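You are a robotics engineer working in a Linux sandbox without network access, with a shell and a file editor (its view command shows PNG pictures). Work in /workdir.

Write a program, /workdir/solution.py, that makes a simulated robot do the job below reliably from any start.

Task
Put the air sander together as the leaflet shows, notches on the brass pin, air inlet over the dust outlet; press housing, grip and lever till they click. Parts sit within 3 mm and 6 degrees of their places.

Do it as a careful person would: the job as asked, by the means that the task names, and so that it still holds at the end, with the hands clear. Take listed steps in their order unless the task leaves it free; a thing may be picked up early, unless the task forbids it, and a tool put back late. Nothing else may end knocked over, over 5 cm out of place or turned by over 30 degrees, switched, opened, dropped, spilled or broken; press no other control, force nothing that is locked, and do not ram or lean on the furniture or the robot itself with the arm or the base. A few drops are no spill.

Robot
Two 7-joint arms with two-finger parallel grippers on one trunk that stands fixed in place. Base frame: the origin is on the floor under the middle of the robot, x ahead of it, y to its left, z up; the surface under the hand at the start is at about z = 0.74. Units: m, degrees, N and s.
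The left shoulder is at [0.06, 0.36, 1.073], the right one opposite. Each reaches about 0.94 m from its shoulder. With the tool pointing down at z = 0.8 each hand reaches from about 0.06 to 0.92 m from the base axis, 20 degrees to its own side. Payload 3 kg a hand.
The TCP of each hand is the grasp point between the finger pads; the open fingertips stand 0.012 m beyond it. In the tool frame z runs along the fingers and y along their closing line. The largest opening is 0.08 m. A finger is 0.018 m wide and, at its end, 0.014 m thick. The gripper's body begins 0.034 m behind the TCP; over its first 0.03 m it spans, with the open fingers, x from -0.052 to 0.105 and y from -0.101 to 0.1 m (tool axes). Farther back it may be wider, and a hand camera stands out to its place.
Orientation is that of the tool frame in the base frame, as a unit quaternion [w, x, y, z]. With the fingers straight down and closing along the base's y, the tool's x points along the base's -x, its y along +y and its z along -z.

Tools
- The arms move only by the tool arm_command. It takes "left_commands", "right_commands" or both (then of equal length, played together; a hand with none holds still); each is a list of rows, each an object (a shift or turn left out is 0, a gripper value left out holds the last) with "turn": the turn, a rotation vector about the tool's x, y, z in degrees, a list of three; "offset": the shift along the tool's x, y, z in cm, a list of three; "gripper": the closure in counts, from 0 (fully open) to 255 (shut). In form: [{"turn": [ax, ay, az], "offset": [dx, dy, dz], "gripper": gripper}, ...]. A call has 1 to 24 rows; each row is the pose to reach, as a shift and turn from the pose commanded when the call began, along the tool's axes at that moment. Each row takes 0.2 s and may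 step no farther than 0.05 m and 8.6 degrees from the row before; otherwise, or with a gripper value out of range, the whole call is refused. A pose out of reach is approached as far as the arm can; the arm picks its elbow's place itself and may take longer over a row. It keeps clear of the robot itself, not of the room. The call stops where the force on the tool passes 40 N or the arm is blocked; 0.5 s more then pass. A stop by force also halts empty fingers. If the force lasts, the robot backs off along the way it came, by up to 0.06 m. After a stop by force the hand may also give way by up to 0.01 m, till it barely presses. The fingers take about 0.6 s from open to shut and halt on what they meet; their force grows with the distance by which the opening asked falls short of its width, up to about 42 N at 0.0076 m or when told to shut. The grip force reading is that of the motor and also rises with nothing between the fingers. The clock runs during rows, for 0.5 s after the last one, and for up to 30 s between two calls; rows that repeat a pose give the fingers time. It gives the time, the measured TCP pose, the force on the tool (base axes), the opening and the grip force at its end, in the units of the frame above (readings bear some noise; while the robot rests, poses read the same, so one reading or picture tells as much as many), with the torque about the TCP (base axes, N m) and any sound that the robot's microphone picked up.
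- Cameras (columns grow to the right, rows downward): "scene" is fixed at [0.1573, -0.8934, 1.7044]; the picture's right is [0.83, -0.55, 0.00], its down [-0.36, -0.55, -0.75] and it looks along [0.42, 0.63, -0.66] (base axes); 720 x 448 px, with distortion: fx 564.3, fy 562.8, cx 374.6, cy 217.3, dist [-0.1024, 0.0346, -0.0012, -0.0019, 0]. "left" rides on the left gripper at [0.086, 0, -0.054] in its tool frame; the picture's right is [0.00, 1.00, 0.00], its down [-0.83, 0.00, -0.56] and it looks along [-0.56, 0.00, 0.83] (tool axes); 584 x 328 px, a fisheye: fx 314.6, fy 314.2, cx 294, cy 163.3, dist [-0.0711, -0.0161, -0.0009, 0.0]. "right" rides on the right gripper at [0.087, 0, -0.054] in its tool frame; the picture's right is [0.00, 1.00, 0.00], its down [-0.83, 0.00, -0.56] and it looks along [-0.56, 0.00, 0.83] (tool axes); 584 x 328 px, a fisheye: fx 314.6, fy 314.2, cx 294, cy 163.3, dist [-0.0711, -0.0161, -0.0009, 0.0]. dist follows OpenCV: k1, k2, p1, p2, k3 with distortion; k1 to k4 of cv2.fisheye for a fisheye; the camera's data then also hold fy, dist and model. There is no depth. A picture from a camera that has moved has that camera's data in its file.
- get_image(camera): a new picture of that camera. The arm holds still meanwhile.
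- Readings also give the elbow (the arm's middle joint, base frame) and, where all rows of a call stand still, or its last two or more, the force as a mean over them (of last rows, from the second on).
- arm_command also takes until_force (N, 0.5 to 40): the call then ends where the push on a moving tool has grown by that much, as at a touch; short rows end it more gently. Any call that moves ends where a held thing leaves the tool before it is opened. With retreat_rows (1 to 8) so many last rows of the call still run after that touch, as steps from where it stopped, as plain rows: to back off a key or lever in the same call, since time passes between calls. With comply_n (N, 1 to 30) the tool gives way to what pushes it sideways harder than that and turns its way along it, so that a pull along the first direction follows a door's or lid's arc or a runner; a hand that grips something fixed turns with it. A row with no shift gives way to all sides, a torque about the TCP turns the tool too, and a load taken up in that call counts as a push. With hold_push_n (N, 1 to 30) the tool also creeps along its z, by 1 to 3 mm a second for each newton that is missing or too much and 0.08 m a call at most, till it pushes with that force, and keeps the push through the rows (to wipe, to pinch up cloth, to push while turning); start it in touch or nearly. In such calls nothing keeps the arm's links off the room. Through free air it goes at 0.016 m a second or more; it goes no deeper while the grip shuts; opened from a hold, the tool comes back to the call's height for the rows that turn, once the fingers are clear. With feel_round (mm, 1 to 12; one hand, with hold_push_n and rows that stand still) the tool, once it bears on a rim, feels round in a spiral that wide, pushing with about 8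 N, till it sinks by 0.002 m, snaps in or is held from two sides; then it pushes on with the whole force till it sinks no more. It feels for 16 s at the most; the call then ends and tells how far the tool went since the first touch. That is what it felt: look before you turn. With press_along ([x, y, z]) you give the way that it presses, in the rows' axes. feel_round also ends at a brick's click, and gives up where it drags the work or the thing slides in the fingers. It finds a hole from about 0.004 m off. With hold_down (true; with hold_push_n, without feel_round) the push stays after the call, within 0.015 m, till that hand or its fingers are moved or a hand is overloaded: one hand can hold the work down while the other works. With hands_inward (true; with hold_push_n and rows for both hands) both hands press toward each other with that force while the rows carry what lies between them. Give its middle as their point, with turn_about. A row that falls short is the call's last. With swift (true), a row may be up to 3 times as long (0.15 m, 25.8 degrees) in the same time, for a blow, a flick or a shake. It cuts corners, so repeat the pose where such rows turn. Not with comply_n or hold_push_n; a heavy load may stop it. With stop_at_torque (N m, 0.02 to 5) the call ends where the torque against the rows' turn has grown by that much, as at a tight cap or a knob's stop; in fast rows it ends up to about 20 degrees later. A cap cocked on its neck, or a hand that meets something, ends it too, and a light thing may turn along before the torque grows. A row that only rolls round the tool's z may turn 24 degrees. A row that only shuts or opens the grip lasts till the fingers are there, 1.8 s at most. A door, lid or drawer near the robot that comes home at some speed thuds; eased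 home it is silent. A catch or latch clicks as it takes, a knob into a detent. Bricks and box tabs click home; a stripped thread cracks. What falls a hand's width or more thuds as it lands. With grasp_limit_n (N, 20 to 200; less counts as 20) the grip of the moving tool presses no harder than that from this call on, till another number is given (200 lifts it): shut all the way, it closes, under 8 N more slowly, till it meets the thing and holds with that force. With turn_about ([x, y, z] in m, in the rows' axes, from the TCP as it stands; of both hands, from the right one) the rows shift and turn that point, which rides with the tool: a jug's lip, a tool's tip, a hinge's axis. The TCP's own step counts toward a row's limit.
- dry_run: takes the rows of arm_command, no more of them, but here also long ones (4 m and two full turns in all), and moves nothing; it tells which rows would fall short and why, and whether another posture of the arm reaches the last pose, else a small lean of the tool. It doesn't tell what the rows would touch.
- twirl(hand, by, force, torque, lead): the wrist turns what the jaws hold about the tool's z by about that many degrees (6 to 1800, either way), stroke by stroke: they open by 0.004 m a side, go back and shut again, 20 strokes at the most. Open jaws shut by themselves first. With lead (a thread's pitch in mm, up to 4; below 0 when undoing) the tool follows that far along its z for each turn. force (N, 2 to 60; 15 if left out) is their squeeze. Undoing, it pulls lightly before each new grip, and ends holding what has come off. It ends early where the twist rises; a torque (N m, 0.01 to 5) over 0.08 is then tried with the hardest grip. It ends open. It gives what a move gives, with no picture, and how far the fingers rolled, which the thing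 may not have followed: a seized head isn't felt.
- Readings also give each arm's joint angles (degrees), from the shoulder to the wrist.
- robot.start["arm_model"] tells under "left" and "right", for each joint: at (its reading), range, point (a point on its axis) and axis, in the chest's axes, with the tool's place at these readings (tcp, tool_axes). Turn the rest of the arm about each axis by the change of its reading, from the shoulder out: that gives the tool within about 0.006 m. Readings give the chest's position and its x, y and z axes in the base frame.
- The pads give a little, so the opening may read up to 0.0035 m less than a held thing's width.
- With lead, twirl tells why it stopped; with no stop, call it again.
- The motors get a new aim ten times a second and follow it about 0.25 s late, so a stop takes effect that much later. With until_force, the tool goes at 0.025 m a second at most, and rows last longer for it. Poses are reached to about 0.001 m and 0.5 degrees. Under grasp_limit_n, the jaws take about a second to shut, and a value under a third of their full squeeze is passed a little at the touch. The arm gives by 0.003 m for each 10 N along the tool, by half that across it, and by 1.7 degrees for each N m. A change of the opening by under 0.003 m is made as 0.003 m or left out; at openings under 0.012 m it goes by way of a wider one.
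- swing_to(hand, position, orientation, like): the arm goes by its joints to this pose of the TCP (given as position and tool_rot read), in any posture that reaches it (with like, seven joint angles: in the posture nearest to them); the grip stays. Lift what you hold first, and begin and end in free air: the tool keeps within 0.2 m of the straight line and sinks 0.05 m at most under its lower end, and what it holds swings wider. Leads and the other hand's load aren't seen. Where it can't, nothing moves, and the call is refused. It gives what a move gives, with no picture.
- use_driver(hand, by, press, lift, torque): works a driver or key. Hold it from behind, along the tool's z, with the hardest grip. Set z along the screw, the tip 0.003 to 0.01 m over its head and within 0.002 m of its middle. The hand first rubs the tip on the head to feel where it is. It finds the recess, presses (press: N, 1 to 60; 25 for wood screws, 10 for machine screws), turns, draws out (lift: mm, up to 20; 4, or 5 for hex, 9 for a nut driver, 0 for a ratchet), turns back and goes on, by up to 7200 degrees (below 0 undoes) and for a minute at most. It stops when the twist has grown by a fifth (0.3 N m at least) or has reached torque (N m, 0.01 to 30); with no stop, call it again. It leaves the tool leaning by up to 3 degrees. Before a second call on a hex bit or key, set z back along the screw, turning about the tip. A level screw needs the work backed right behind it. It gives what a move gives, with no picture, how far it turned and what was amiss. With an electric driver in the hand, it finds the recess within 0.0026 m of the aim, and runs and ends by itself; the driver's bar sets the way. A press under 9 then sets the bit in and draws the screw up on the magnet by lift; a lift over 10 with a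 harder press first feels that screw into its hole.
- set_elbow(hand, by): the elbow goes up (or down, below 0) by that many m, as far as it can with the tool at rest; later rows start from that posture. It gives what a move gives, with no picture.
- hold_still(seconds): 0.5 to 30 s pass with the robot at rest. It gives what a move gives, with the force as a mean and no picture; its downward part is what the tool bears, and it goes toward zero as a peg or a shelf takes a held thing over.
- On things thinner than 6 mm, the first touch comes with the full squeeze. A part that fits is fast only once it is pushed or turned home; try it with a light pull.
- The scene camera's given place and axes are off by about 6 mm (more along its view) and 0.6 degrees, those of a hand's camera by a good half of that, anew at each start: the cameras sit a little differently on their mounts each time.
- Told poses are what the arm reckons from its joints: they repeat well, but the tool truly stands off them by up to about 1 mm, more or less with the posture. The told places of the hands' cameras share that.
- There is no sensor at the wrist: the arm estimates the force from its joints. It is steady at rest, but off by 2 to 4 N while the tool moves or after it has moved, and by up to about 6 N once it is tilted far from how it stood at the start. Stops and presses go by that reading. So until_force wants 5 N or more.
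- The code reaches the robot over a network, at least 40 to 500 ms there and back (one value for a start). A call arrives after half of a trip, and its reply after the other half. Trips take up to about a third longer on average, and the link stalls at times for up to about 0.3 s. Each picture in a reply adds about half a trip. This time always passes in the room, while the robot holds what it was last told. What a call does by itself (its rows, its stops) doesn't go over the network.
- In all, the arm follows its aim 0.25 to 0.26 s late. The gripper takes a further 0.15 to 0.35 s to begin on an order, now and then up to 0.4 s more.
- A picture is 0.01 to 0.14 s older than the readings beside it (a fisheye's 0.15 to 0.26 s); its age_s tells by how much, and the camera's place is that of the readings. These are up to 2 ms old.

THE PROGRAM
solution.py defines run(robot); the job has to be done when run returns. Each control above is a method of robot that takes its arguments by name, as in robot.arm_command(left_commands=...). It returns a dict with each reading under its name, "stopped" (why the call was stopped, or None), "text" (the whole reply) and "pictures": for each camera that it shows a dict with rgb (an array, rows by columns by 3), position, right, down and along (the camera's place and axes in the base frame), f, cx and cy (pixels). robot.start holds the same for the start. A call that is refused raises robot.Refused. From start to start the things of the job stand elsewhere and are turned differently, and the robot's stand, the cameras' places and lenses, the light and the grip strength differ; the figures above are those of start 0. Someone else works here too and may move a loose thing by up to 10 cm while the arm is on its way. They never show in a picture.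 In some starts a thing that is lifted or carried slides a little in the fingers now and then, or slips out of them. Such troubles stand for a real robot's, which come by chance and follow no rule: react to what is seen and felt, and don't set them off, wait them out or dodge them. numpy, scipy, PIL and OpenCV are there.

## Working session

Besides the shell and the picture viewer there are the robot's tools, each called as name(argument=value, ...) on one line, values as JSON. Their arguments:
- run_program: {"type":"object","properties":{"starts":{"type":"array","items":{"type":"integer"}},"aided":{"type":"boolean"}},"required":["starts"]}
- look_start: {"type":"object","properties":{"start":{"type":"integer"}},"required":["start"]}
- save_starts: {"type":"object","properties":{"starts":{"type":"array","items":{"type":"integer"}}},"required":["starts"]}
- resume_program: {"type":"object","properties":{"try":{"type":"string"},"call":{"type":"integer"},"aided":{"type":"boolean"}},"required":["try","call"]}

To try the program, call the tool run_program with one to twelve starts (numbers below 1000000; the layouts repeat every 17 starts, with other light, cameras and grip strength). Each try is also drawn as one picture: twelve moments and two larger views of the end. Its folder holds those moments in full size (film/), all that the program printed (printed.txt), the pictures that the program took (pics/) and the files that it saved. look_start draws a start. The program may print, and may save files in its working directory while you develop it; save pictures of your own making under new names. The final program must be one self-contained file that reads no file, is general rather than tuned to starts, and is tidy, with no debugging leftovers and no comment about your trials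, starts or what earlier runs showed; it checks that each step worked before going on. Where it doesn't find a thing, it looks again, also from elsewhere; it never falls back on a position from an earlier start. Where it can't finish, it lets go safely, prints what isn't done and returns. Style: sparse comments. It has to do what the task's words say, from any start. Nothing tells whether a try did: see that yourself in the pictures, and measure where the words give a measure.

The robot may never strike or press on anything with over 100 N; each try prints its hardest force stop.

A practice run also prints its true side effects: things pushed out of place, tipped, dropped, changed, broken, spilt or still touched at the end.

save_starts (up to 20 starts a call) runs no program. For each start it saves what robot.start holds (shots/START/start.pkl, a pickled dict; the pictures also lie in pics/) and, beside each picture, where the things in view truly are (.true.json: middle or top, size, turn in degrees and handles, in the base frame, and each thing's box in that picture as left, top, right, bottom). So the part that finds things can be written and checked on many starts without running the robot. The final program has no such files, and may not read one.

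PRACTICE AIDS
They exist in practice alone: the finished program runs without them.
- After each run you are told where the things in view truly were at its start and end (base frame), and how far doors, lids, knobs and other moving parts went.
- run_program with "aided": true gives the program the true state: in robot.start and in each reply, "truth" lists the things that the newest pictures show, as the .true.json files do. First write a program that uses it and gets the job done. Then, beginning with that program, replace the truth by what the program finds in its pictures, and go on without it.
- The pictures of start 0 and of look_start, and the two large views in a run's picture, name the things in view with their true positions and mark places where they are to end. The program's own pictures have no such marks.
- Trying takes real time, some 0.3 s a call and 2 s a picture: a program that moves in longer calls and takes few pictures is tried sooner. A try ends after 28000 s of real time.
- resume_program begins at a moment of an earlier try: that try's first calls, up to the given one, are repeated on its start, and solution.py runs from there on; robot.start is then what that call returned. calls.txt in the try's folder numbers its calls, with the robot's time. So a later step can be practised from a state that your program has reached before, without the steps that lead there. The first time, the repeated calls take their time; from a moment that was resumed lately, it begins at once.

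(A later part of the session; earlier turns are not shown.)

View /workdir/dev/a.png

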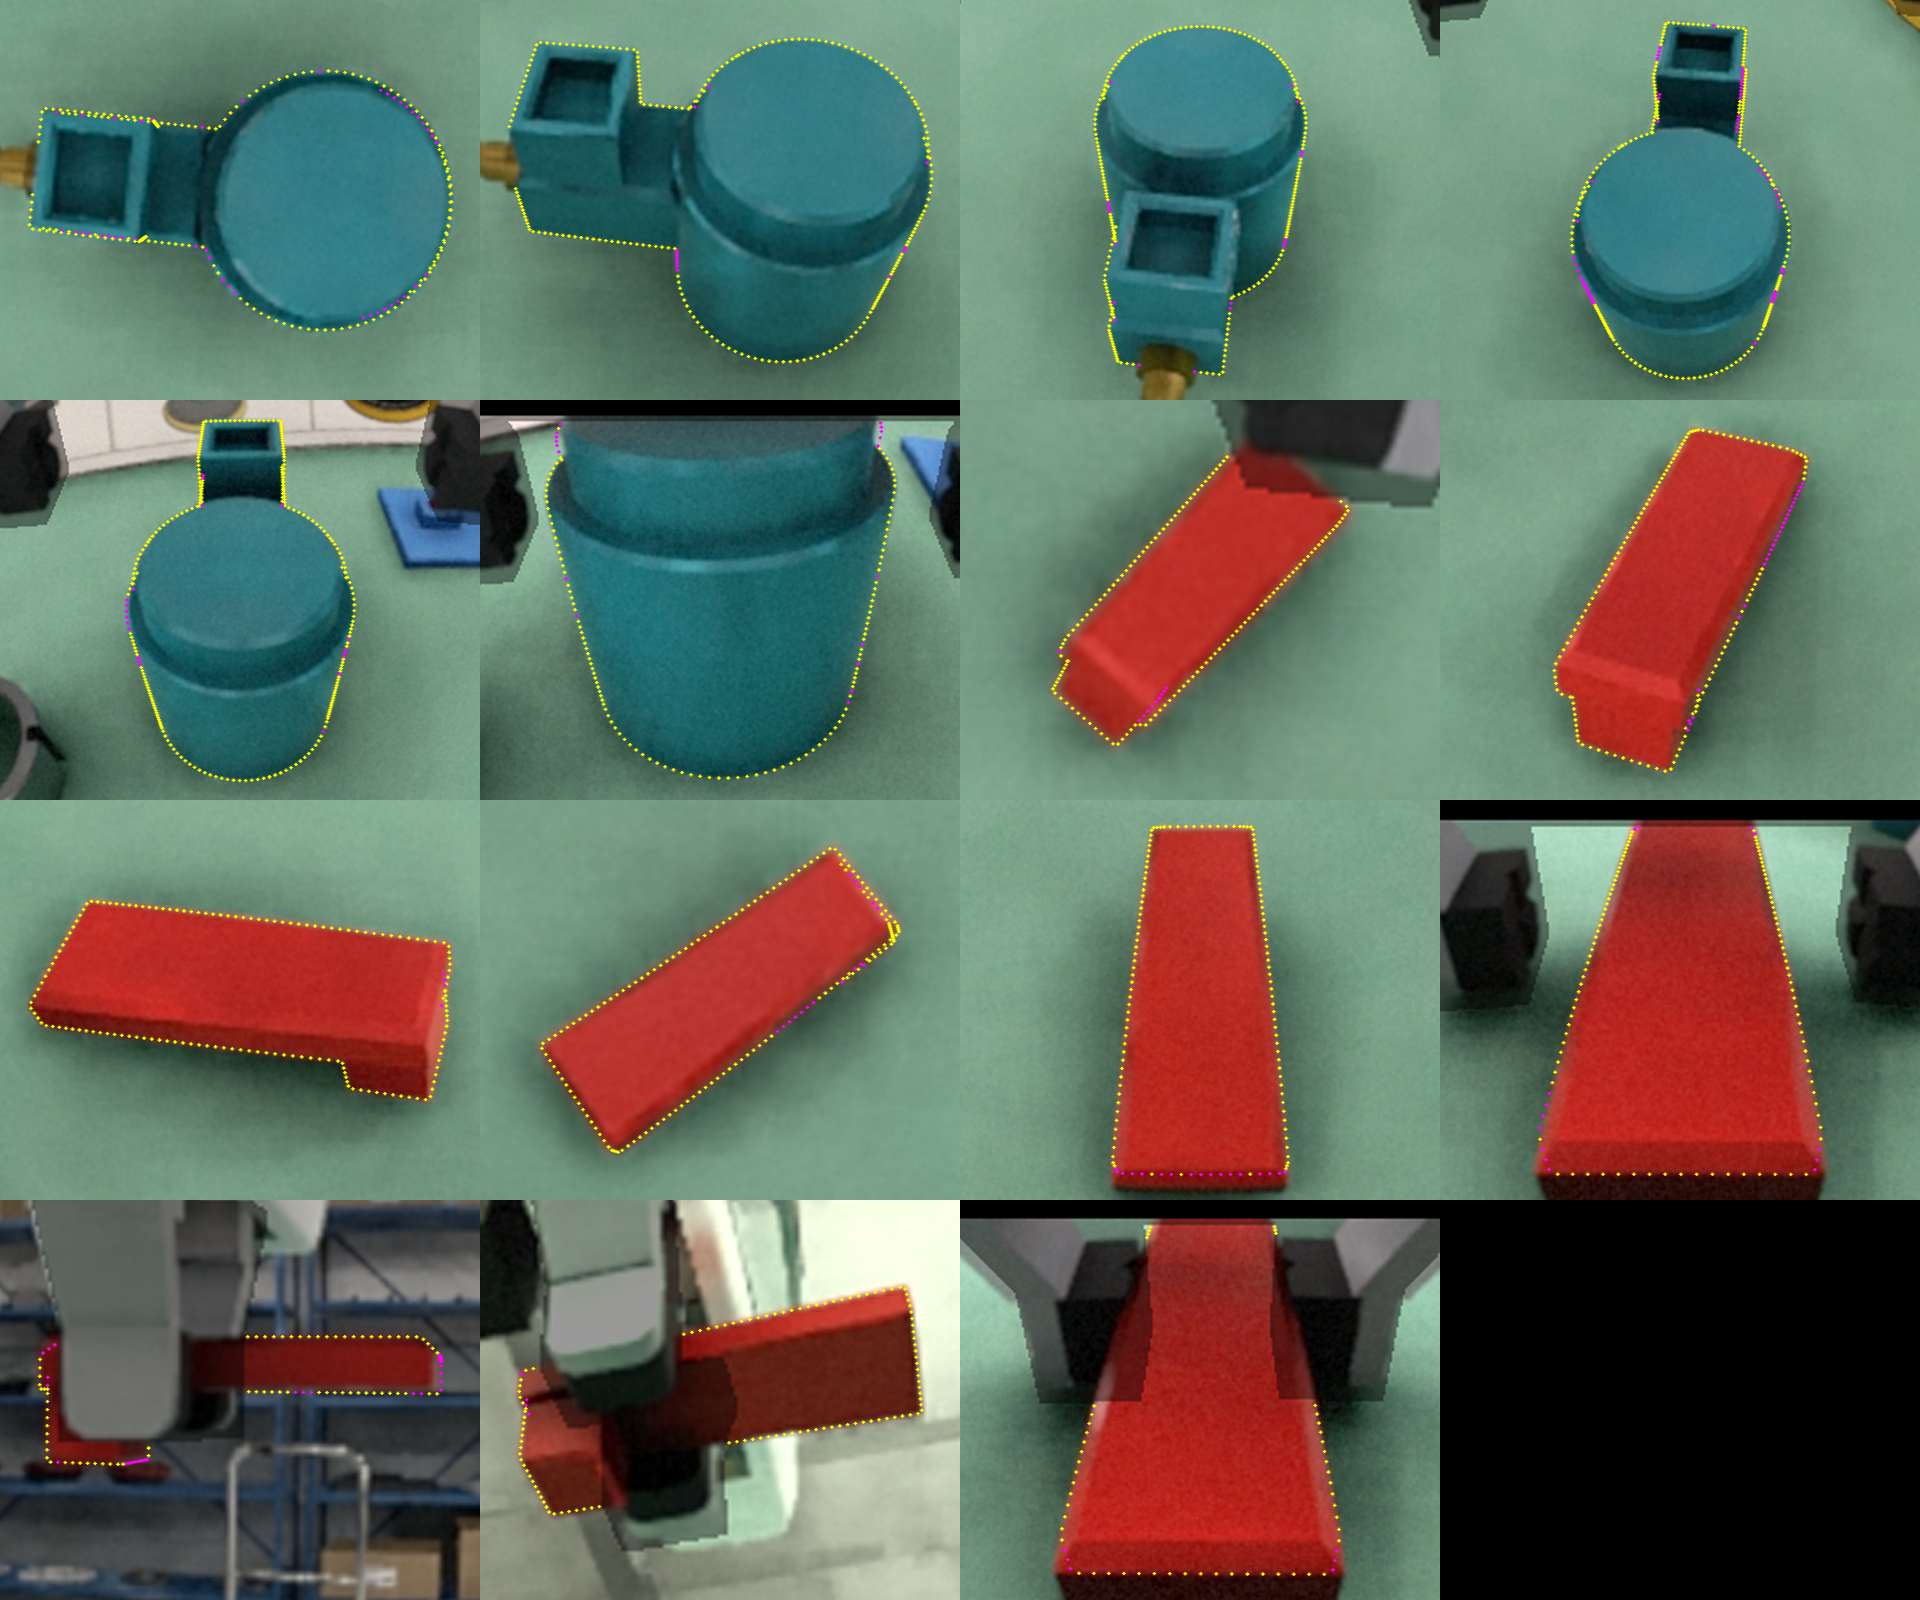

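```bash
cd /workdir; ls -la . dev runs; cat dev/m1_geom.py
```

```text
.:
total 36
drwxr-xr-x  7 agent agent 4096 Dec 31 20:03 .
drwxr-xr-x 22 root  root  4096 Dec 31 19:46 ..
drwxr-xr-x  2 agent agent 4096 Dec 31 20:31 dev
drwxr-xr-x  2 agent agent 4096 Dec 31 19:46 pics
drwxr-xr-x 11 agent agent 4096 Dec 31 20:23 runs
drwxr-xr-x 36 agent agent 4096 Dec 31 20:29 shots
-rw-r--r--  1 agent agent 5790 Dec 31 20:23 solution.py
drwxr-xr-x  3 agent agent 4096 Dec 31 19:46 start0

dev:
total 16368
drwxr-xr-x 2 agent agent    4096 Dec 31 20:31 .
drwxr-xr-x 7 agent agent    4096 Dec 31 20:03 ..
-rw-r--r-- 1 agent agent 3082230 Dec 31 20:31 a.png
-rw-r--r-- 1 agent agent 2370450 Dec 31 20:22 b.png
-rw-r--r-- 1 agent agent    1177 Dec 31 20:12 b1.py
-rw-r--r-- 1 agent agent    2143 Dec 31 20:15 b2.py
-rw-r--r-- 1 agent agent 1919553 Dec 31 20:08 c.png
-rw-r--r-- 1 agent agent     304 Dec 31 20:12 calL.npy
-rw-r--r-- 1 agent agent     240 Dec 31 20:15 cal_005_start0_left.npy
-rw-r--r-- 1 agent agent     240 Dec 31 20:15 cal_005_start0_right.npy
-rw-r--r-- 1 agent agent     240 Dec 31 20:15 cal_005_start3_left.npy
-rw-r--r-- 1 agent agent     240 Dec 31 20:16 cal_005_start3_right.npy
-rw-r--r-- 1 agent agent     240 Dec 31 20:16 cal_005_start9_left.npy
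-rw-r--r-- 1 agent agent     240 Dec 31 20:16 cal_005_start9_right.npy
-rw-r--r-- 1 agent agent    1802 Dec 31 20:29 col.py
-rw-r--r-- 1 agent agent 1718865 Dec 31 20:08 d.png
-rw-r--r-- 1 agent agent    4146 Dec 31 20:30 dv.py
-rw-r--r-- 1 agent agent     667 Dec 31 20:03 ex1.py
-rw-r--r-- 1 agent agent    1163 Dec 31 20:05 ex2.py
-rw-r--r-- 1 agent agent    1159 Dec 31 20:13 ex3.py
-rw-r--r-- 1 agent agent    1669 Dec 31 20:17 ex4.py
-rw-r--r-- 1 agent agent    1985 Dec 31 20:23 ex5.py
-rw-r--r-- 1 agent agent    1579 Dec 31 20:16 g1.py
-rw-r--r-- 1 agent agent     758 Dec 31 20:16 g2.py
-rw-r--r-- 1 agent agent     802 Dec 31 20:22 g3.py
-rw-r--r-- 1 agent agent    1940 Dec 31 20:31 g4.py
-rw-r--r-- 1 agent agent    2006 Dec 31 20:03 lib0.py
-rw-r--r-- 1 agent agent    3805 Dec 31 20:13 lib1.py
-rw-r--r-- 1 agent agent 1816536 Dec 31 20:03 m0.png
-rw-r--r-- 1 agent agent 1904324 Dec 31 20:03 m12.png
-rw-r--r-- 1 agent agent    2452 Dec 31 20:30 m1_geom.py
-rw-r--r-- 1 agent agent   11529 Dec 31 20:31 m2_view.py
-rw-r--r-- 1 agent agent 1875258 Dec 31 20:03 m4.png
-rw-r--r-- 1 agent agent 1930130 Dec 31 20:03 m8.png
-rw-r--r-- 1 agent agent     656 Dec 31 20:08 mont.py
-rw-r--r-- 1 agent agent     765 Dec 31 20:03 tab.py
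-rw-r--r-- 1 agent agent    2644 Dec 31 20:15 v0.py

runs:
total 44
drwxr-xr-x 11 agent agent 4096 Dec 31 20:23 .
drwxr-xr-x  7 agent agent 4096 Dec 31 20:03 ..
drwxr-xr-x  3 agent agent 4096 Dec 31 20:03 002_start1
drwxr-xr-x  4 agent agent 4096 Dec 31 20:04 003_start0
drwxr-xr-x  4 agent agent 4096 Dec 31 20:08 004_start0
drwxr-xr-x  4 agent agent 4096 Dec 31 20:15 005_start0
drwxr-xr-x  4 agent agent 4096 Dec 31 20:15 005_start3
drwxr-xr-x  4 agent agent 4096 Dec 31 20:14 005_start9
drwxr-xr-x  4 agent agent 4096 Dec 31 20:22 006_start3
drwxr-xr-x  4 agent agent 4096 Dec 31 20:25 007_start20
drwxr-xr-x  4 agent agent 4096 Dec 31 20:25 007_start3
"""Assembles the air sander in the leaflet's order, guided by the two hand cameras."""
import math

import cv2
import numpy as np
from scipy import ndimage
from scipy.spatial.transform import Rotation

MM = 0.001
HANDS = ('left', 'right')
UP = np.array([0.0, 0.0, 1.0])


class Trouble(Exception):
    """A step did not work as planned."""


# ---------------------------------------------------------------- poses (4 x 4 matrices)

def wrap(angle, period=360.0):
    return (angle + period / 2) % period - period / 2


def frame(rotation, position=(0, 0, 0)):
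    pose = np.eye(4)
    pose[:3, :3] = rotation
    pose[:3, 3] = position
    return pose


def shift(x=0.0, y=0.0, z=0.0):
    return frame(np.eye(3), (x, y, z))


def turn(yaw=0.0, pitch=0.0, roll=0.0):
    return frame(Rotation.from_euler('ZYX', [yaw, pitch, roll], degrees=True).as_matrix())


def nudge(six):
    return frame(Rotation.from_rotvec(six[3:6]).as_matrix(), six[:3])


def inverse(pose):
    return frame(pose[:3, :3].T, -pose[:3, :3].T @ pose[:3, 3])


def carry(pose, points):
    return np.asarray(points) @ pose[:3, :3].T + pose[:3, 3]


def place_of(pose):
    return pose[:3, 3].copy()


def heading(pose):
    return math.degrees(math.atan2(pose[1, 0] - pose[0, 1], pose[0, 0] + pose[1, 1]))


def lean(pose):
    return math.degrees(math.acos(np.clip(pose[2, 2], -1, 1)))


def angle_between(a, b):
    return math.degrees(Rotation.from_matrix(a[:3, :3].T @ b[:3, :3]).magnitude())


def apart(a, b):
    return float(np.linalg.norm(a[:2, 3] - b[:2, 3]))


def unit(vectors):
    return vectors / (np.linalg.norm(vectors, axis=-1, keepdims=True) + 1e-12)


DOWN = frame(np.diag([-1.0, 1.0, -1.0]))


def ring(radius, z, count=48, x=0.0):
    """A level circle given in mm, as points in m."""
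    a = np.arange(count) * 2 * np.pi / count
    return np.stack([x + radius * np.cos(a), radius * np.sin(a), np.full(count, z)], 1) * MM


def lathe(*profile):
    return np.vstack([ring(radius, z) for radius, z in profile])


def block(xs, ys, zs):
    return np.array([[x, y, z] for x in xs for y in ys for z in zs]) * MM


def pipe(radius, start, end, count=24):
    start, end = np.array(start, float), np.array(end, float)
    axis = unit(end - start)
    u = unit(np.cross([0, 1, 0], axis))
    a = np.arange(count)[:, None] * 2 * np.pi / count
    rim = radius * (np.cos(a) * u + np.sin(a) * np.cross(axis, u))
    return np.vstack([start + rim, end + rim]) * MM
```

```bash
cd /workdir; cat dev/m2_view.py; cat dev/dv.py
```

```text
# ---------------------------------------------------------------- pictures

MOUNT = shift(0.0865, 0, -0.054) @ turn(90, 0, -34.2)
MAT = np.array([98.0, 142.0, 114.0])


def finger_solids(opening):
    """Convex pieces of both fingers in the tool frame."""
    solids = []
    for side in (-1, 1):
        inner = opening / 2 / MM
        tip = block((-9, 9), side * (inner + np.array([0, 14])), (-8, 12))
        root = block((-11, 11), side * (inner + np.array([14, 28])), (-34,))
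        solids += [tip, np.vstack([tip[0::2], root])]
    return solids


class View:
    """A hand camera's picture, colour-balanced on the bench mat."""

    def __init__(self, picture, tcp, opening, mounting):
        self.lens = picture
        self.mounting = mounting
        self.opening = opening
        axes = np.stack([picture['right'], picture['down'], picture['along']], 1)
        self.tool = frame(Rotation.from_matrix(axes).as_matrix() @ MOUNT[:3, :3].T, tcp)
        image = np.asarray(picture['rgb'], np.float32)
        r, g, b = cv2.blur(image, (5, 5))[::4, ::4].reshape(-1, 3).T
        mat = (g > 1.2 * r) & (g < 2.1 * r) & (g > 1.02 * b) & (g > 45)
        if mat.sum() > 200:
            image = image * (MAT / [np.median(c[mat]) for c in (r, g, b)]).astype(np.float32)
        self.image = image
        self.clear = self.unhidden([carry(self.tool, s) for s in finger_solids(opening)])

    @property
    def camera(self):
        return self.tool @ MOUNT @ nudge(self.mounting)

    def pixels(self, rays):
        lens = self.lens
        radius = np.hypot(rays[..., 0], rays[..., 1]) + 1e-12
        angle = np.minimum(np.arctan2(radius, rays[..., 2]), 1.35)
        bent = angle * np.polyval([*lens['dist'][3::-1], 1.0], angle ** 2) / radius
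        return np.stack([lens['f'] * bent * rays[..., 0] + lens['cx'],
                         lens['fy'] * bent * rays[..., 1] + lens['cy']], -1)

    def project(self, points):
        return self.pixels(carry(inverse(self.camera), points))

    def unhidden(self, solids, within=None):
        """Mask of the pixels that none of these convex solids covers."""
        height, width = self.image.shape[:2]
        if within is None:
            rows, columns = np.mgrid[:height, :width]
            lit = np.hypot(columns - self.lens['cx'], rows - self.lens['cy']) < 0.92 * self.lens['f']
            within = np.pad(lit[3:-3, 3:-3], 3)
        covered = np.zeros((height, width), np.uint8)
        for solid in solids:
            hull = cv2.convexHull(np.round(self.project(solid)).astype(np.int32))
            cv2.fillConvexPoly(covered, hull, 1)
        return within & (cv2.dilate(covered, np.ones((5, 5), np.uint8)) == 0)


def sample(image, pixels, how=cv2.INTER_LINEAR):
    grid = pixels.reshape(-1, pixels.shape[-2], 2).astype(np.float32)
    values = cv2.remap(image, grid[..., 0], grid[..., 1], how)
    return values.reshape(pixels.shape[:-1] + image.shape[2:])


def in_mask(mask, pixels):
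    return sample(mask.astype(np.uint8), pixels, cv2.INTER_NEAREST) > 0


# ---------------------------------------------------------------- model edges
# An edge sample is a row: point, tangent, outward direction, and a cue. The cue weighs
# red, green and blue so that it drops from the inside of the edge to the outside;
# its last entry is 1 where only the hue counts.

GREY = (1.0, -2.0, 1.0, 1)
RED = (0.5, -0.3, -0.2, 1)
YELLOW = (0.5, 0.0, -0.5, 1)
TEAL = (-0.7, -0.2, 0.9, 1)
BRIGHT = (0.3, 0.4, 0.3, 0)
DARK = (-0.3, -0.4, -0.3, 0)
CREAM = (0.6, 0.2, 0.0, 0)
PALE = (0.0, 0.5, 0.4, 0)


def cue_value(colours, cues):
    level = 100 / (colours.mean(-1) + 25)
    return (colours * cues[..., :3]).sum(-1) * np.where(cues[..., 3] > 0, level, 1)


def edge_rows(points, tangents, outward, cue):
    return np.hstack([points, *(np.broadcast_to(a, (len(points), np.shape(a)[-1])) for a in (tangents, outward, cue))])


def circle_edge(radius, z, cue, x=0.0, inward=False, count=72):
    outward = ring(1 / MM, 0, count)
    return edge_rows(ring(radius, z, count, x), np.cross(UP, outward), -outward if inward else outward, cue)


def line_edge(start, end, outward, cue, count):
    start, end = np.array(start) * MM, np.array(end) * MM
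    points = start + (np.arange(count)[:, None] + 0.5) / count * (end - start)
    return edge_rows(points, unit(end - start), np.array(outward, float), cue)


def moved(pose, edges):
    rotation = pose[:3, :3].T
    return np.hstack([carry(pose, edges[:, :3]), edges[:, 3:6] @ rotation, edges[:, 6:9] @ rotation, edges[:, 9:]])


def outline(solids, eye, cue, spacing=1.5):
    """The silhouette of a union of convex solids, seen from the eye."""
    ahead = unit(np.vstack(solids).mean(0) - eye)
    across = unit(np.cross(ahead, [0.3, 0.5, 0.1]))
    axes = np.stack([across, np.cross(ahead, across)], 1)

    def flat(points):
        return (points - eye) @ axes / ((points - eye) @ ahead)[:, None]

    hulls = []
    for solid in solids:
        corners = solid[cv2.convexHull((flat(solid) * 1000).astype(np.float32), returnPoints=False)[:, 0]]
        side = unit(np.roll(flat(corners), -1, 0) - flat(corners))
        hulls.append((corners, flat(corners), np.stack([side[:, 1], -side[:, 0]], 1)))
    rows = []
    for index, (corners, _, normals) in enumerate(hulls):
        sides = np.roll(corners, -1, 0) - corners
        counts = np.maximum(1, np.round(np.linalg.norm(sides, axis=1) / (spacing * MM))).astype(int)
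        which = np.repeat(np.arange(len(corners)), counts)
        along = np.concatenate([(np.arange(n) + 0.5) / n for n in counts])
        points = corners[which] + along[:, None] * sides[which]
        keep = np.ones(len(points), bool)
        for other, (_, flat_corners, other_normals) in enumerate(hulls):
            if other != index:
                beyond = flat(points) + 0.008 * normals[which]
                keep &= ((beyond[:, None] - flat_corners) * other_normals).sum(2).max(1) > 0
        rows.append(edge_rows(points, unit(sides[which]), normals[which] @ axes.T, cue)[keep])
    return np.vstack(rows)


# ---------------------------------------------------------------- fitting a model to pictures

def lay_over(view, shape, pose, clear):
    """The model's visible edge samples with their pixels and pixel normals."""
    to_camera = inverse(view.camera) @ pose
    edges = shape(place_of(inverse(to_camera)))
    seen = moved(to_camera, edges)
    pixels = view.pixels(seen[:, :3])
    tangents = unit(view.pixels(seen[:, :3] + 1e-4 * seen[:, 3:6]) - pixels)
    normals = np.stack([tangents[:, 1], -tangents[:, 0]], 1)
    normals *= np.sign(((view.pixels(seen[:, :3] + 1e-4 * seen[:, 6:9]) - pixels) * normals).sum(1))[:, None]
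    keep = in_mask(clear, pixels) if len(pixels) else np.zeros(0, bool)
    return edges[keep], pixels[keep], normals[keep]


def trace(view, edges, pixels, normals, reach):
    """Finds each sample's edge along its normal; gives the found pixels and their weights."""
    steps = np.arange(-reach - 4, reach + 4.1, 0.5)
    line = pixels[:, None] + steps[:, None] * normals[:, None]
    tangents = normals[:, None, ::-1] * [1, -1]
    colours = sum(sample(view.image, line + k * tangents, cv2.INTER_CUBIC) for k in (-1.2, 0, 1.2)) / 3
    colours = np.maximum(colours, 0)

    def drop(values):
        return -2 * ndimage.gaussian_filter1d(values, 1.7, axis=1, order=1)

    rows = np.arange(len(pixels))
    cued = drop(cue_value(colours, edges[:, None, 9:]))
    best = 8 + (cued * (1 - 0.4 * (steps / reach) ** 2))[:, 8:-8].argmax(1)
    weights = np.clip((cued[rows, best] - 1.5) / 6, 0, 1)
    # The edge itself lies where the two sides' colours mix fastest.
    smooth = ndimage.uniform_filter1d(colours, 3, axis=1)
    mixing = drop((colours * unit(smooth[rows, best - 5] - smooth[rows, best + 5])[:, None]).sum(2))
    for _ in range(3):
        here = mixing[rows, best]
        best = best + (mixing[rows, best + 1] > here) - (mixing[rows, best - 1] > here)
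    before, peak, after = (mixing[rows, best + k] for k in (-1, 0, 1))
    offset = steps[best] + 0.25 * np.clip((before - after) / np.minimum(before - 2 * peak + after, -1e-6), -2, 2)
    return pixels + offset[:, None] * normals, weights


def solve(misses, start, sigma, weights, scale, rounds=4):
    """Robust Gauss-Newton on pixel misses, with a Gaussian pull of each parameter toward zero."""
    x = np.array(start, float)
    free = np.flatnonzero(sigma)
    pull = 1.0 / np.asarray(sigma, float)[free] ** 2
    for _ in range(rounds):
        miss = misses(x)
        slopes = np.stack([(misses(x + 1e-5 * np.eye(len(x))[k]) - miss) / 1e-5 for k in free], 1)
        weight = 0.25 * weights / (1 + (miss / scale) ** 2)
        normal = slopes.T @ (slopes * weight[:, None]) + np.diag(pull)
        x[free] -= np.linalg.solve(normal, slopes.T @ (weight * miss) + pull * x[free])
    return x


def fit(shape, pose, views, sigma, reaches=(8, 5, 3, 2, 2), hidden=(), held=False):
    """Refines a pose (in the tool frame if held); gives it and the share of its edges that are seen.

    sigma: how far it may be off along (mm) and about (degrees) its own axes; 0 fixes a value.
    """
    sigma = np.concatenate([np.array(sigma[:3]) * MM, np.radians(sigma[3:])])
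    masks = [view.unhidden(hidden, view.clear) if len(hidden) else view.clear for view in views]
    anchors = [view.tool if held else np.eye(4) for view in views]
    x = np.zeros(6)
    for reach in reaches:
        marks = []
        for view, mask, anchor in zip(views, masks, anchors):
            edges, pixels, normals = lay_over(view, shape, anchor @ pose @ nudge(x), mask)
            if len(edges):
                marks.append((view, inverse(view.camera) @ anchor @ pose, edges[:, :3], normals,
                              *trace(view, edges, pixels, normals, reach)))
        if sum(len(mark[2]) for mark in marks) < 12:
            return pose, 0.0

        def misses(x):
            return np.concatenate([((view.pixels(carry(to_camera @ nudge(x), points)) - found) * normals).sum(1)
                                   for view, to_camera, points, normals, found, _ in marks])

        weights = np.concatenate([mark[5] for mark in marks])
        x = solve(misses, x, sigma, weights, max(0.5, reach / 4))
    return pose @ nudge(x), float(np.mean((weights > 0.25) & (np.abs(misses(x)) < 1.2)))


def contrast(view, shape, pose, shifts=((0, 0, 0),), hidden=()):
    """How well the model's edges show when the pose is shifted by each of these (base axes)."""
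    mask = view.unhidden(hidden, view.clear) if len(hidden) else view.clear
    edges, _, normals = lay_over(view, shape, pose, mask)
    if len(edges) < 3:
        return np.zeros(len(shifts))
    pixels = view.project(carry(pose, edges[:, :3]) + np.asarray(shifts, float)[:, None])
    inside, outside = (cue_value(sample(view.image, pixels + k * normals), edges[:, 9:]) for k in (-1.5, 1.5))
    return np.tanh((inside - outside) / 25).mean(1)


def sweep(view, shape, pose, span, yaws=(0,), step=1.0, hidden=()):
    """The best of all poses within span mm of this one, turned by any of these yaws."""
    steps = np.arange(-span, span + step / 2, step) * MM
    shifts = np.array([[x, y, 0] for x in steps for y in steps])
    turned = [frame((turn(yaw) @ pose)[:3, :3], place_of(pose)) for yaw in yaws]
    scores = np.array([contrast(view, shape, candidate, shifts, hidden) for candidate in turned])
    which, where = np.unravel_index(scores.argmax(), scores.shape)
    return shift(*shifts[where]) @ turned[which]

import pickle,sys,os,json
sys.path.insert(0,'/workdir/dev')
for m in ('m1_geom','m2_view','m3_parts','m4_find'):
    if os.path.exists(f'/workdir/dev/{m}.py'): exec(compile(open(f'/workdir/dev/{m}.py').read(),m+'.py','exec'))
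from scipy.optimize import least_squares
np.set_printoptions(suppress=True,linewidth=200,precision=2)
def oldcal(x):
    return np.r_[MOUNT[:3,:3].T@x[:3],x[3:6]]
def loadv(run,start):
    L=pickle.load(open(f'/workdir/runs/{run}/log.pkl','rb'));V=[]
    cal={h:oldcal(np.load(f'/workdir/dev/cal_005_start{start}_{h}.npy')) for h in HANDS}
    for l in L:
        h=l['cam']
        v=View(l['pic'],l['state'][h+'_position'],l['state'][h+'_opening'],cal[h]);v.tag=l['tag'];v.hand=h;v.state=l['state'];V.append(v)
    return V
def overlay(v,items,z=3,size=None,hidden=(),label=None,g=.75):
    pts=[];allp=[]
    mask=v.unhidden(hidden,v.clear)
    for shape,pose in items:
        e,p,n=lay_over(v,shape,pose,mask)
        if len(e):
            f,w=trace(v,e,p,n,2);pts.append((p,f,w,n));allp.append(p)
    c=(np.vstack(allp).min(0)+np.vstack(allp).max(0))/2 if allp else np.array([292,164.])
    W,H=size or (480,400)
    if z is None: z=min(5,min(W/(np.ptp(np.vstack(allp)[:,0])+24),H/(np.ptp(np.vstack(allp)[:,1])+24))) if allp else 1
    M=np.array([[-z,0,W/2+z*c[0]],[0,-z,H/2+z*c[1]]])
    im=255*(v.image.clip(0,255)/255)**g;im=im*np.where(mask,1,.6)[...,None]
    im=cv2.warpAffine(im[...,::-1].astype(np.uint8),M,(W,H),flags=cv2.INTER_CUBIC)
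    for p,f,w,n in pts:
        for a,b,ww,nn in zip(p,f,w,n):
            q=M@np.r_[a,1];ok=ww>.25 and abs((b-a)@nn)<1.2
            cv2.circle(im,(int(q[0]*16),int(q[1]*16)),18,(0,255,255) if ok else (255,0,255),-1,cv2.LINE_AA,4)
    if label: cv2.putText(im,label,(3,13),0,.45,(255,255,255),1)
    return im
def sheet(T,cols=4,out='/workdir/dev/a.png'):
    T=list(T)
    while len(T)%cols: T.append(np.zeros_like(T[0]))
    cv2.imwrite(out,np.vstack([np.hstack(T[i:i+cols]) for i in range(0,len(T),cols)]))
def show(p): 
    e=Rotation.from_matrix(p[:3,:3]).as_euler('ZYX',degrees=True)
    return f'[{p[0,3]*1e3:.2f} {p[1,3]*1e3:.2f} {p[2,3]*1e3:.2f} | {e[0]:.1f} {e[1]:.1f} {e[2]:.1f}]'
def dimfit(make,dims,groups,sig=2.,reaches=(8,5,3,3,2,2,2),psig=(5,5,.3,0,0,5)):
    """make(dims)->shape ; groups: list of (pose, views[,hidden]); joint fit of dims and poses"""
    names=list(dims);d0=np.array([dims[n] for n in names],float);d=d0.copy()
    X=np.zeros((len(groups),6));ps=np.r_[np.array(psig[:3])*MM,np.radians(psig[3:])]
    for reach in reaches:
        sh=make(dict(zip(names,d)));J=[];R=[];Wt=[]
        shs=[make(dict(zip(names,d+.05*np.eye(len(d))[k]))) for k in range(len(d))]
        for gi,g in enumerate(groups):
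            P=g[0]@nudge(X[gi])
            for v in g[1]:
                mask=v.unhidden(g[2],v.clear) if len(g)>2 else v.clear
                e,p,n=lay_over(v,sh,P,mask)
                if not len(e): continue
                f,w=trace(v,e,p,n,reach);r=((p-f)*n).sum(1);j=np.zeros((len(e),len(d)+X.size))
                for k,s2 in enumerate(shs):
                    e2,p2,n2=lay_over(v,s2,P,mask)
                    i=np.linalg.norm(p[:,None]-p2,axis=2).argmin(1)
                    j[:,k]=np.clip(((p2[i]-p)*n2[i]).sum(1)/.05,-8,8)*(np.linalg.norm(p2[i]-p,axis=1)<4)*((n2[i]*n).sum(1)>.95)
                for k in range(6):
                    j[:,len(d)+6*gi+k]=((v.project(carry(g[0]@nudge(X[gi]+1e-5*np.eye(6)[k]),e[:,:3]))-p)*n).sum(1)/1e-5
                J.append(j);R.append(r);Wt.append(w)
        J=np.vstack(J);R=np.concatenate(R);Wt=np.concatenate(Wt)
        pull=np.r_[np.full(len(d),1/sig**2),np.tile(1/np.maximum(ps,1e-9)**2,len(groups))];x=np.r_[d-d0,X.ravel()];dx=np.zeros(len(x))
        for it in range(5):
            w=Wt/(1+((R+J@dx)/max(.5,reach/4))**2)
            dx=-np.linalg.solve(J.T@(J*w[:,None])+np.diag(pull),J.T@(w*R)+pull*x)
        d+=dx[:len(d)];X+=dx[len(d):].reshape(-1,6)
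    print({n:round(float(a),2) for n,a in zip(names,d)},'med',np.median(abs(R)).round(2))
    P=[g[0]@nudge(x) for g,x in zip(groups,X)]
    for p in P: print('  ',show(p))
    return make(dict(zip(names,d))),P
```

```bash
cd /workdir; cat dev/lib1.py; cat dev/g4.py; nproc; free -g
```

```text
import numpy as np, cv2, pickle, math, os, time
from scipy.spatial.transform import Rotation as Rot
def Rq(q): return Rot.from_quat([q[1],q[2],q[3],q[0]]).as_matrix()
def Rz(d): return Rot.from_euler('z',d,degrees=True).as_matrix()
def Ry(d): return Rot.from_euler('y',d,degrees=True).as_matrix()
def Rx(d): return Rot.from_euler('x',d,degrees=True).as_matrix()
DOWN=np.diag([-1.,1,-1])
def wrap(a): return (a+180)%360-180
def down(yaw=0,pitch=0,roll=0): return Rz(yaw)@Ry(pitch)@Rx(roll)@DOWN
def split(R):
    z=-R[:,2]; ax=np.cross([0,0,1.],z); s=np.linalg.norm(ax)
    tilt=ax/max(s,1e-12)*math.atan2(s,z[2])
    M=Rot.from_rotvec(-tilt).as_matrix()@R@DOWN
    return math.degrees(math.atan2(M[1,0],M[0,0])),tilt
def join(yaw,tilt): return Rot.from_rotvec(tilt).as_matrix()@Rz(yaw)@DOWN
CAM=np.array([.0865,0,-.054]); ALONG=np.array([-.562,0,.827])
SH={'left':np.array([.06,.36,1.073]),'right':np.array([.06,-.36,1.073])}
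def mid(h,p,R):
    w=p-.207*R[:,2]-SH[h]
    return math.degrees(math.atan2(w[1],w[0]))+(45 if h=='right' else -45)
def reach(h,p,R):
    w=p-.207*R[:,2]-SH[h]; a=w@R[:,2]; b=np.linalg.norm(w-a*R[:,2])
    return math.hypot(a,b-.088)
class Bot:
    def __init__(s,robot):
        s.r=robot; s.last=robot.start; s.n=0; s.log=[]; s.calls=[]
    def pose(s,h):
        return np.array(s.last[h+'_position'],float),Rq(s.last[h+'_tool_rot'])
    def cmd(s,h,rows,**k):
        s.last=s.r.arm_command(**{h+'_commands':rows},**k)
        s.calls.append((h,rows,k,{a:b for a,b in s.last.items() if a not in('pictures','truth')}))
        return s.last
    def move(s,h,p,R=None,grip=None,step=.045,settle=1,**k):
        p0,R0=s.pose(h); p=np.array(p,float)
        if R is None: R=R0
        (y0,t0),(y1,t1)=split(R0),split(R)
        m0,m1=mid(h,p0,R0),mid(h,p,R)
        y0=m0+wrap(y0-m0);y1=m1+wrap(y1-m1)
        if abs(y1-m1)>158 or reach(h,p,R)>.712: print('UNREACH',p,y1-m1,reach(h,p,R)); return None
        n=max(1,math.ceil(np.linalg.norm(p-p0)/step),math.ceil(math.hypot(y1-y0,math.degrees(np.linalg.norm(t1-t0)))/8.0))
        m=min(n,21)
        rows=[]
        for i in range(1,m+1):
            u=i/n
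            rows.append({'offset':[float(a) for a in R0.T@(p-p0)*100*u],'turn':[float(a) for a in Rot.from_matrix(R0.T@join(y0+u*(y1-y0),t0+u*(t1-t0))).as_rotvec(degrees=True)]})
        if grip is not None:
            for r in rows: r['gripper']=grip
        if m==n: rows+=[rows[-1]]*settle
        o=s.cmd(h,rows,**k)
        if m<n and not o['stopped']: return s.move(h,p,R,grip,step,settle,**k)
        if o['stopped']: print('stopped',o['stopped'])
        return o
    def go(s,h,p,R,z=.92):
        p=np.array(p,float)
        if reach(h,p,R)>.712 or abs(wrap(split(R)[0]-mid(h,p,R)))>155: print('skip',p); return None
        p0,_=s.pose(h)
        if p0[2]<z-.002: s.move(h,[p0[0],p0[1],z],settle=0)
        if p[2]<z-.002: s.move(h,[p[0],p[1],z],R,settle=0)
        return s.move(h,p,R)
    def grip(s,h,w,n=1,**k):
        return s.cmd(h,[{'gripper':int(round(255*(1-w/.08)))}]*n,**k)
    def shot(s,c,tag=''):
        o=s.r.get_image(camera=c)
        pic=o['pictures'][c]
        s.log.append(dict(tag=tag,cam=c,pic=pic,truth=o.get('truth'),img={k:v for k,v in o.items() if k not in('pictures','truth')},state={k:v for k,v in s.last.items() if k not in('pictures','truth','arm_model')}))
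        return pic
    def aim(s,target,dist,yaw=0,pitch=0,off=(0,0)):
        R=down(yaw,pitch)
        return np.array(target)-R@(CAM+ALONG*dist+off[0]*np.array([0,1,0])+off[1]*np.array([-.827,0,-.562])),R
    def save(s):
        pickle.dump(s.log,open('log.pkl','wb'));pickle.dump(s.calls,open('calls.pkl','wb'))
def truth(o):
    T={}
    for t in o['truth']: T.setdefault(t['name'],[]).append(t)
    return T
PARK={'left':[.35,.5,1.05],'right':[.35,-.5,1.05]}
from dv import *
A=loadv('004_start0',0);B=loadv('006_start3',3)
def at(x,y,yaw,z=.74): return shift(x,y,z)@turn(yaw)
def mk_h(d):
    S=[lathe((d['r'],0),(d['r'],d['h'])),lathe((d['rc'],50),(d['rc'],d['hc']),(d['rt'],d['ht'])),block((25,d['ax']),(-d['ay'],d['ay']),(d['az0'],d['az1'])),block((d['sx0'],d['sx1']),(-d['sy'],d['sy']),(45,d['sz']))]
    nip=pipe(6,(60,0,39),(86,0,39))
    def f(eye):
        e=outline(S+[nip],eye,TEAL);return e[e[:,0]<(d['ax']+.5)*MM]
    return f
d=dict(r=29,h=55,rc=25,hc=63,rt=24,ht=65,ax=60,ay=11.5,az0=28,az1=50,sx0=37,sx1=58,sy=11.5,sz=68)
G=[(at(.4987,-.2146,83),A[24:28]),(at(.6716,-.039,-4),B[40:42])]
sh,P=dimfit(mk_h,d,G)
T=[overlay(v,[(sh,p)],None) for p,g in zip(P,G) for v in g[1][:4]][:6]
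def mk_l(d):
    def slab(z,i): return np.array([[d['x0']+i,s*(d['w0']-i),z] for s in(-1,1)]+[[d['x1']-i,s*(d['w1']-i),z] for s in(-1,1)])*MM
    S=[np.vstack([slab(d['z0'],0),slab(d['z1'],0),slab(d['z2'],d['i'])]),block((-d['px'],d['px']),(-d['py'],d['py']),(0,16))]
    return lambda eye:outline(S,eye,RED)
d=dict(x0=-61,x1=9,w0=13,w1=10,z0=15,z1=21,z2=23,i=2,px=7,py=8)
def lev(x,y,yaw): return shift(x,y,.74)@turn(yaw)@shift(.028,0,.0017)@turn(0,-14)
G=[(lev(.832,-.37,162),A[28:32]),(lev(.614,-.205,101),B[24:26])]
G=[(sweep(g[1][1],mk_l(d),g[0],6),g[1]) for g in G]
held=G[1][0]
G.append((B[26].tool,[])) 
G=G[:2]
sh,P=dimfit(mk_l,d,G,psig=(5,5,1,0,2,5))
inh=inverse(B[26].tool)@P[1]
def other(v):
    h='left' if v.hand=='right' else 'right';q=v.state[h+'_tool_rot'];return frame(Rotation.from_quat(q[1:]+q[:1]).as_matrix(),v.state[h+'_position'])
hid=[carry(other(B[28]),s) for s in finger_solids(.021)]
G.append((other(B[28])@inh,[B[28],B[29],B[27]][:2],hid))
G.append((B[26].tool@inh,[B[26]]))
sh,P=dimfit(mk_l,d,[(p,)+g[1:] for p,g in zip(P+[G[2][0],G[3][0]],G)],psig=(5,5,2,1,2,5))
T+=[overlay(v,[(sh,p)],None,hidden=g[2] if len(g)>2 else()) for p,g in zip(P,G) for v in g[1]][:10]
sheet(T)
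2
               total        used        free      shared  buff/cache   available
Mem:               3           0           3           0           0           3
Swap:              0           0           0
```

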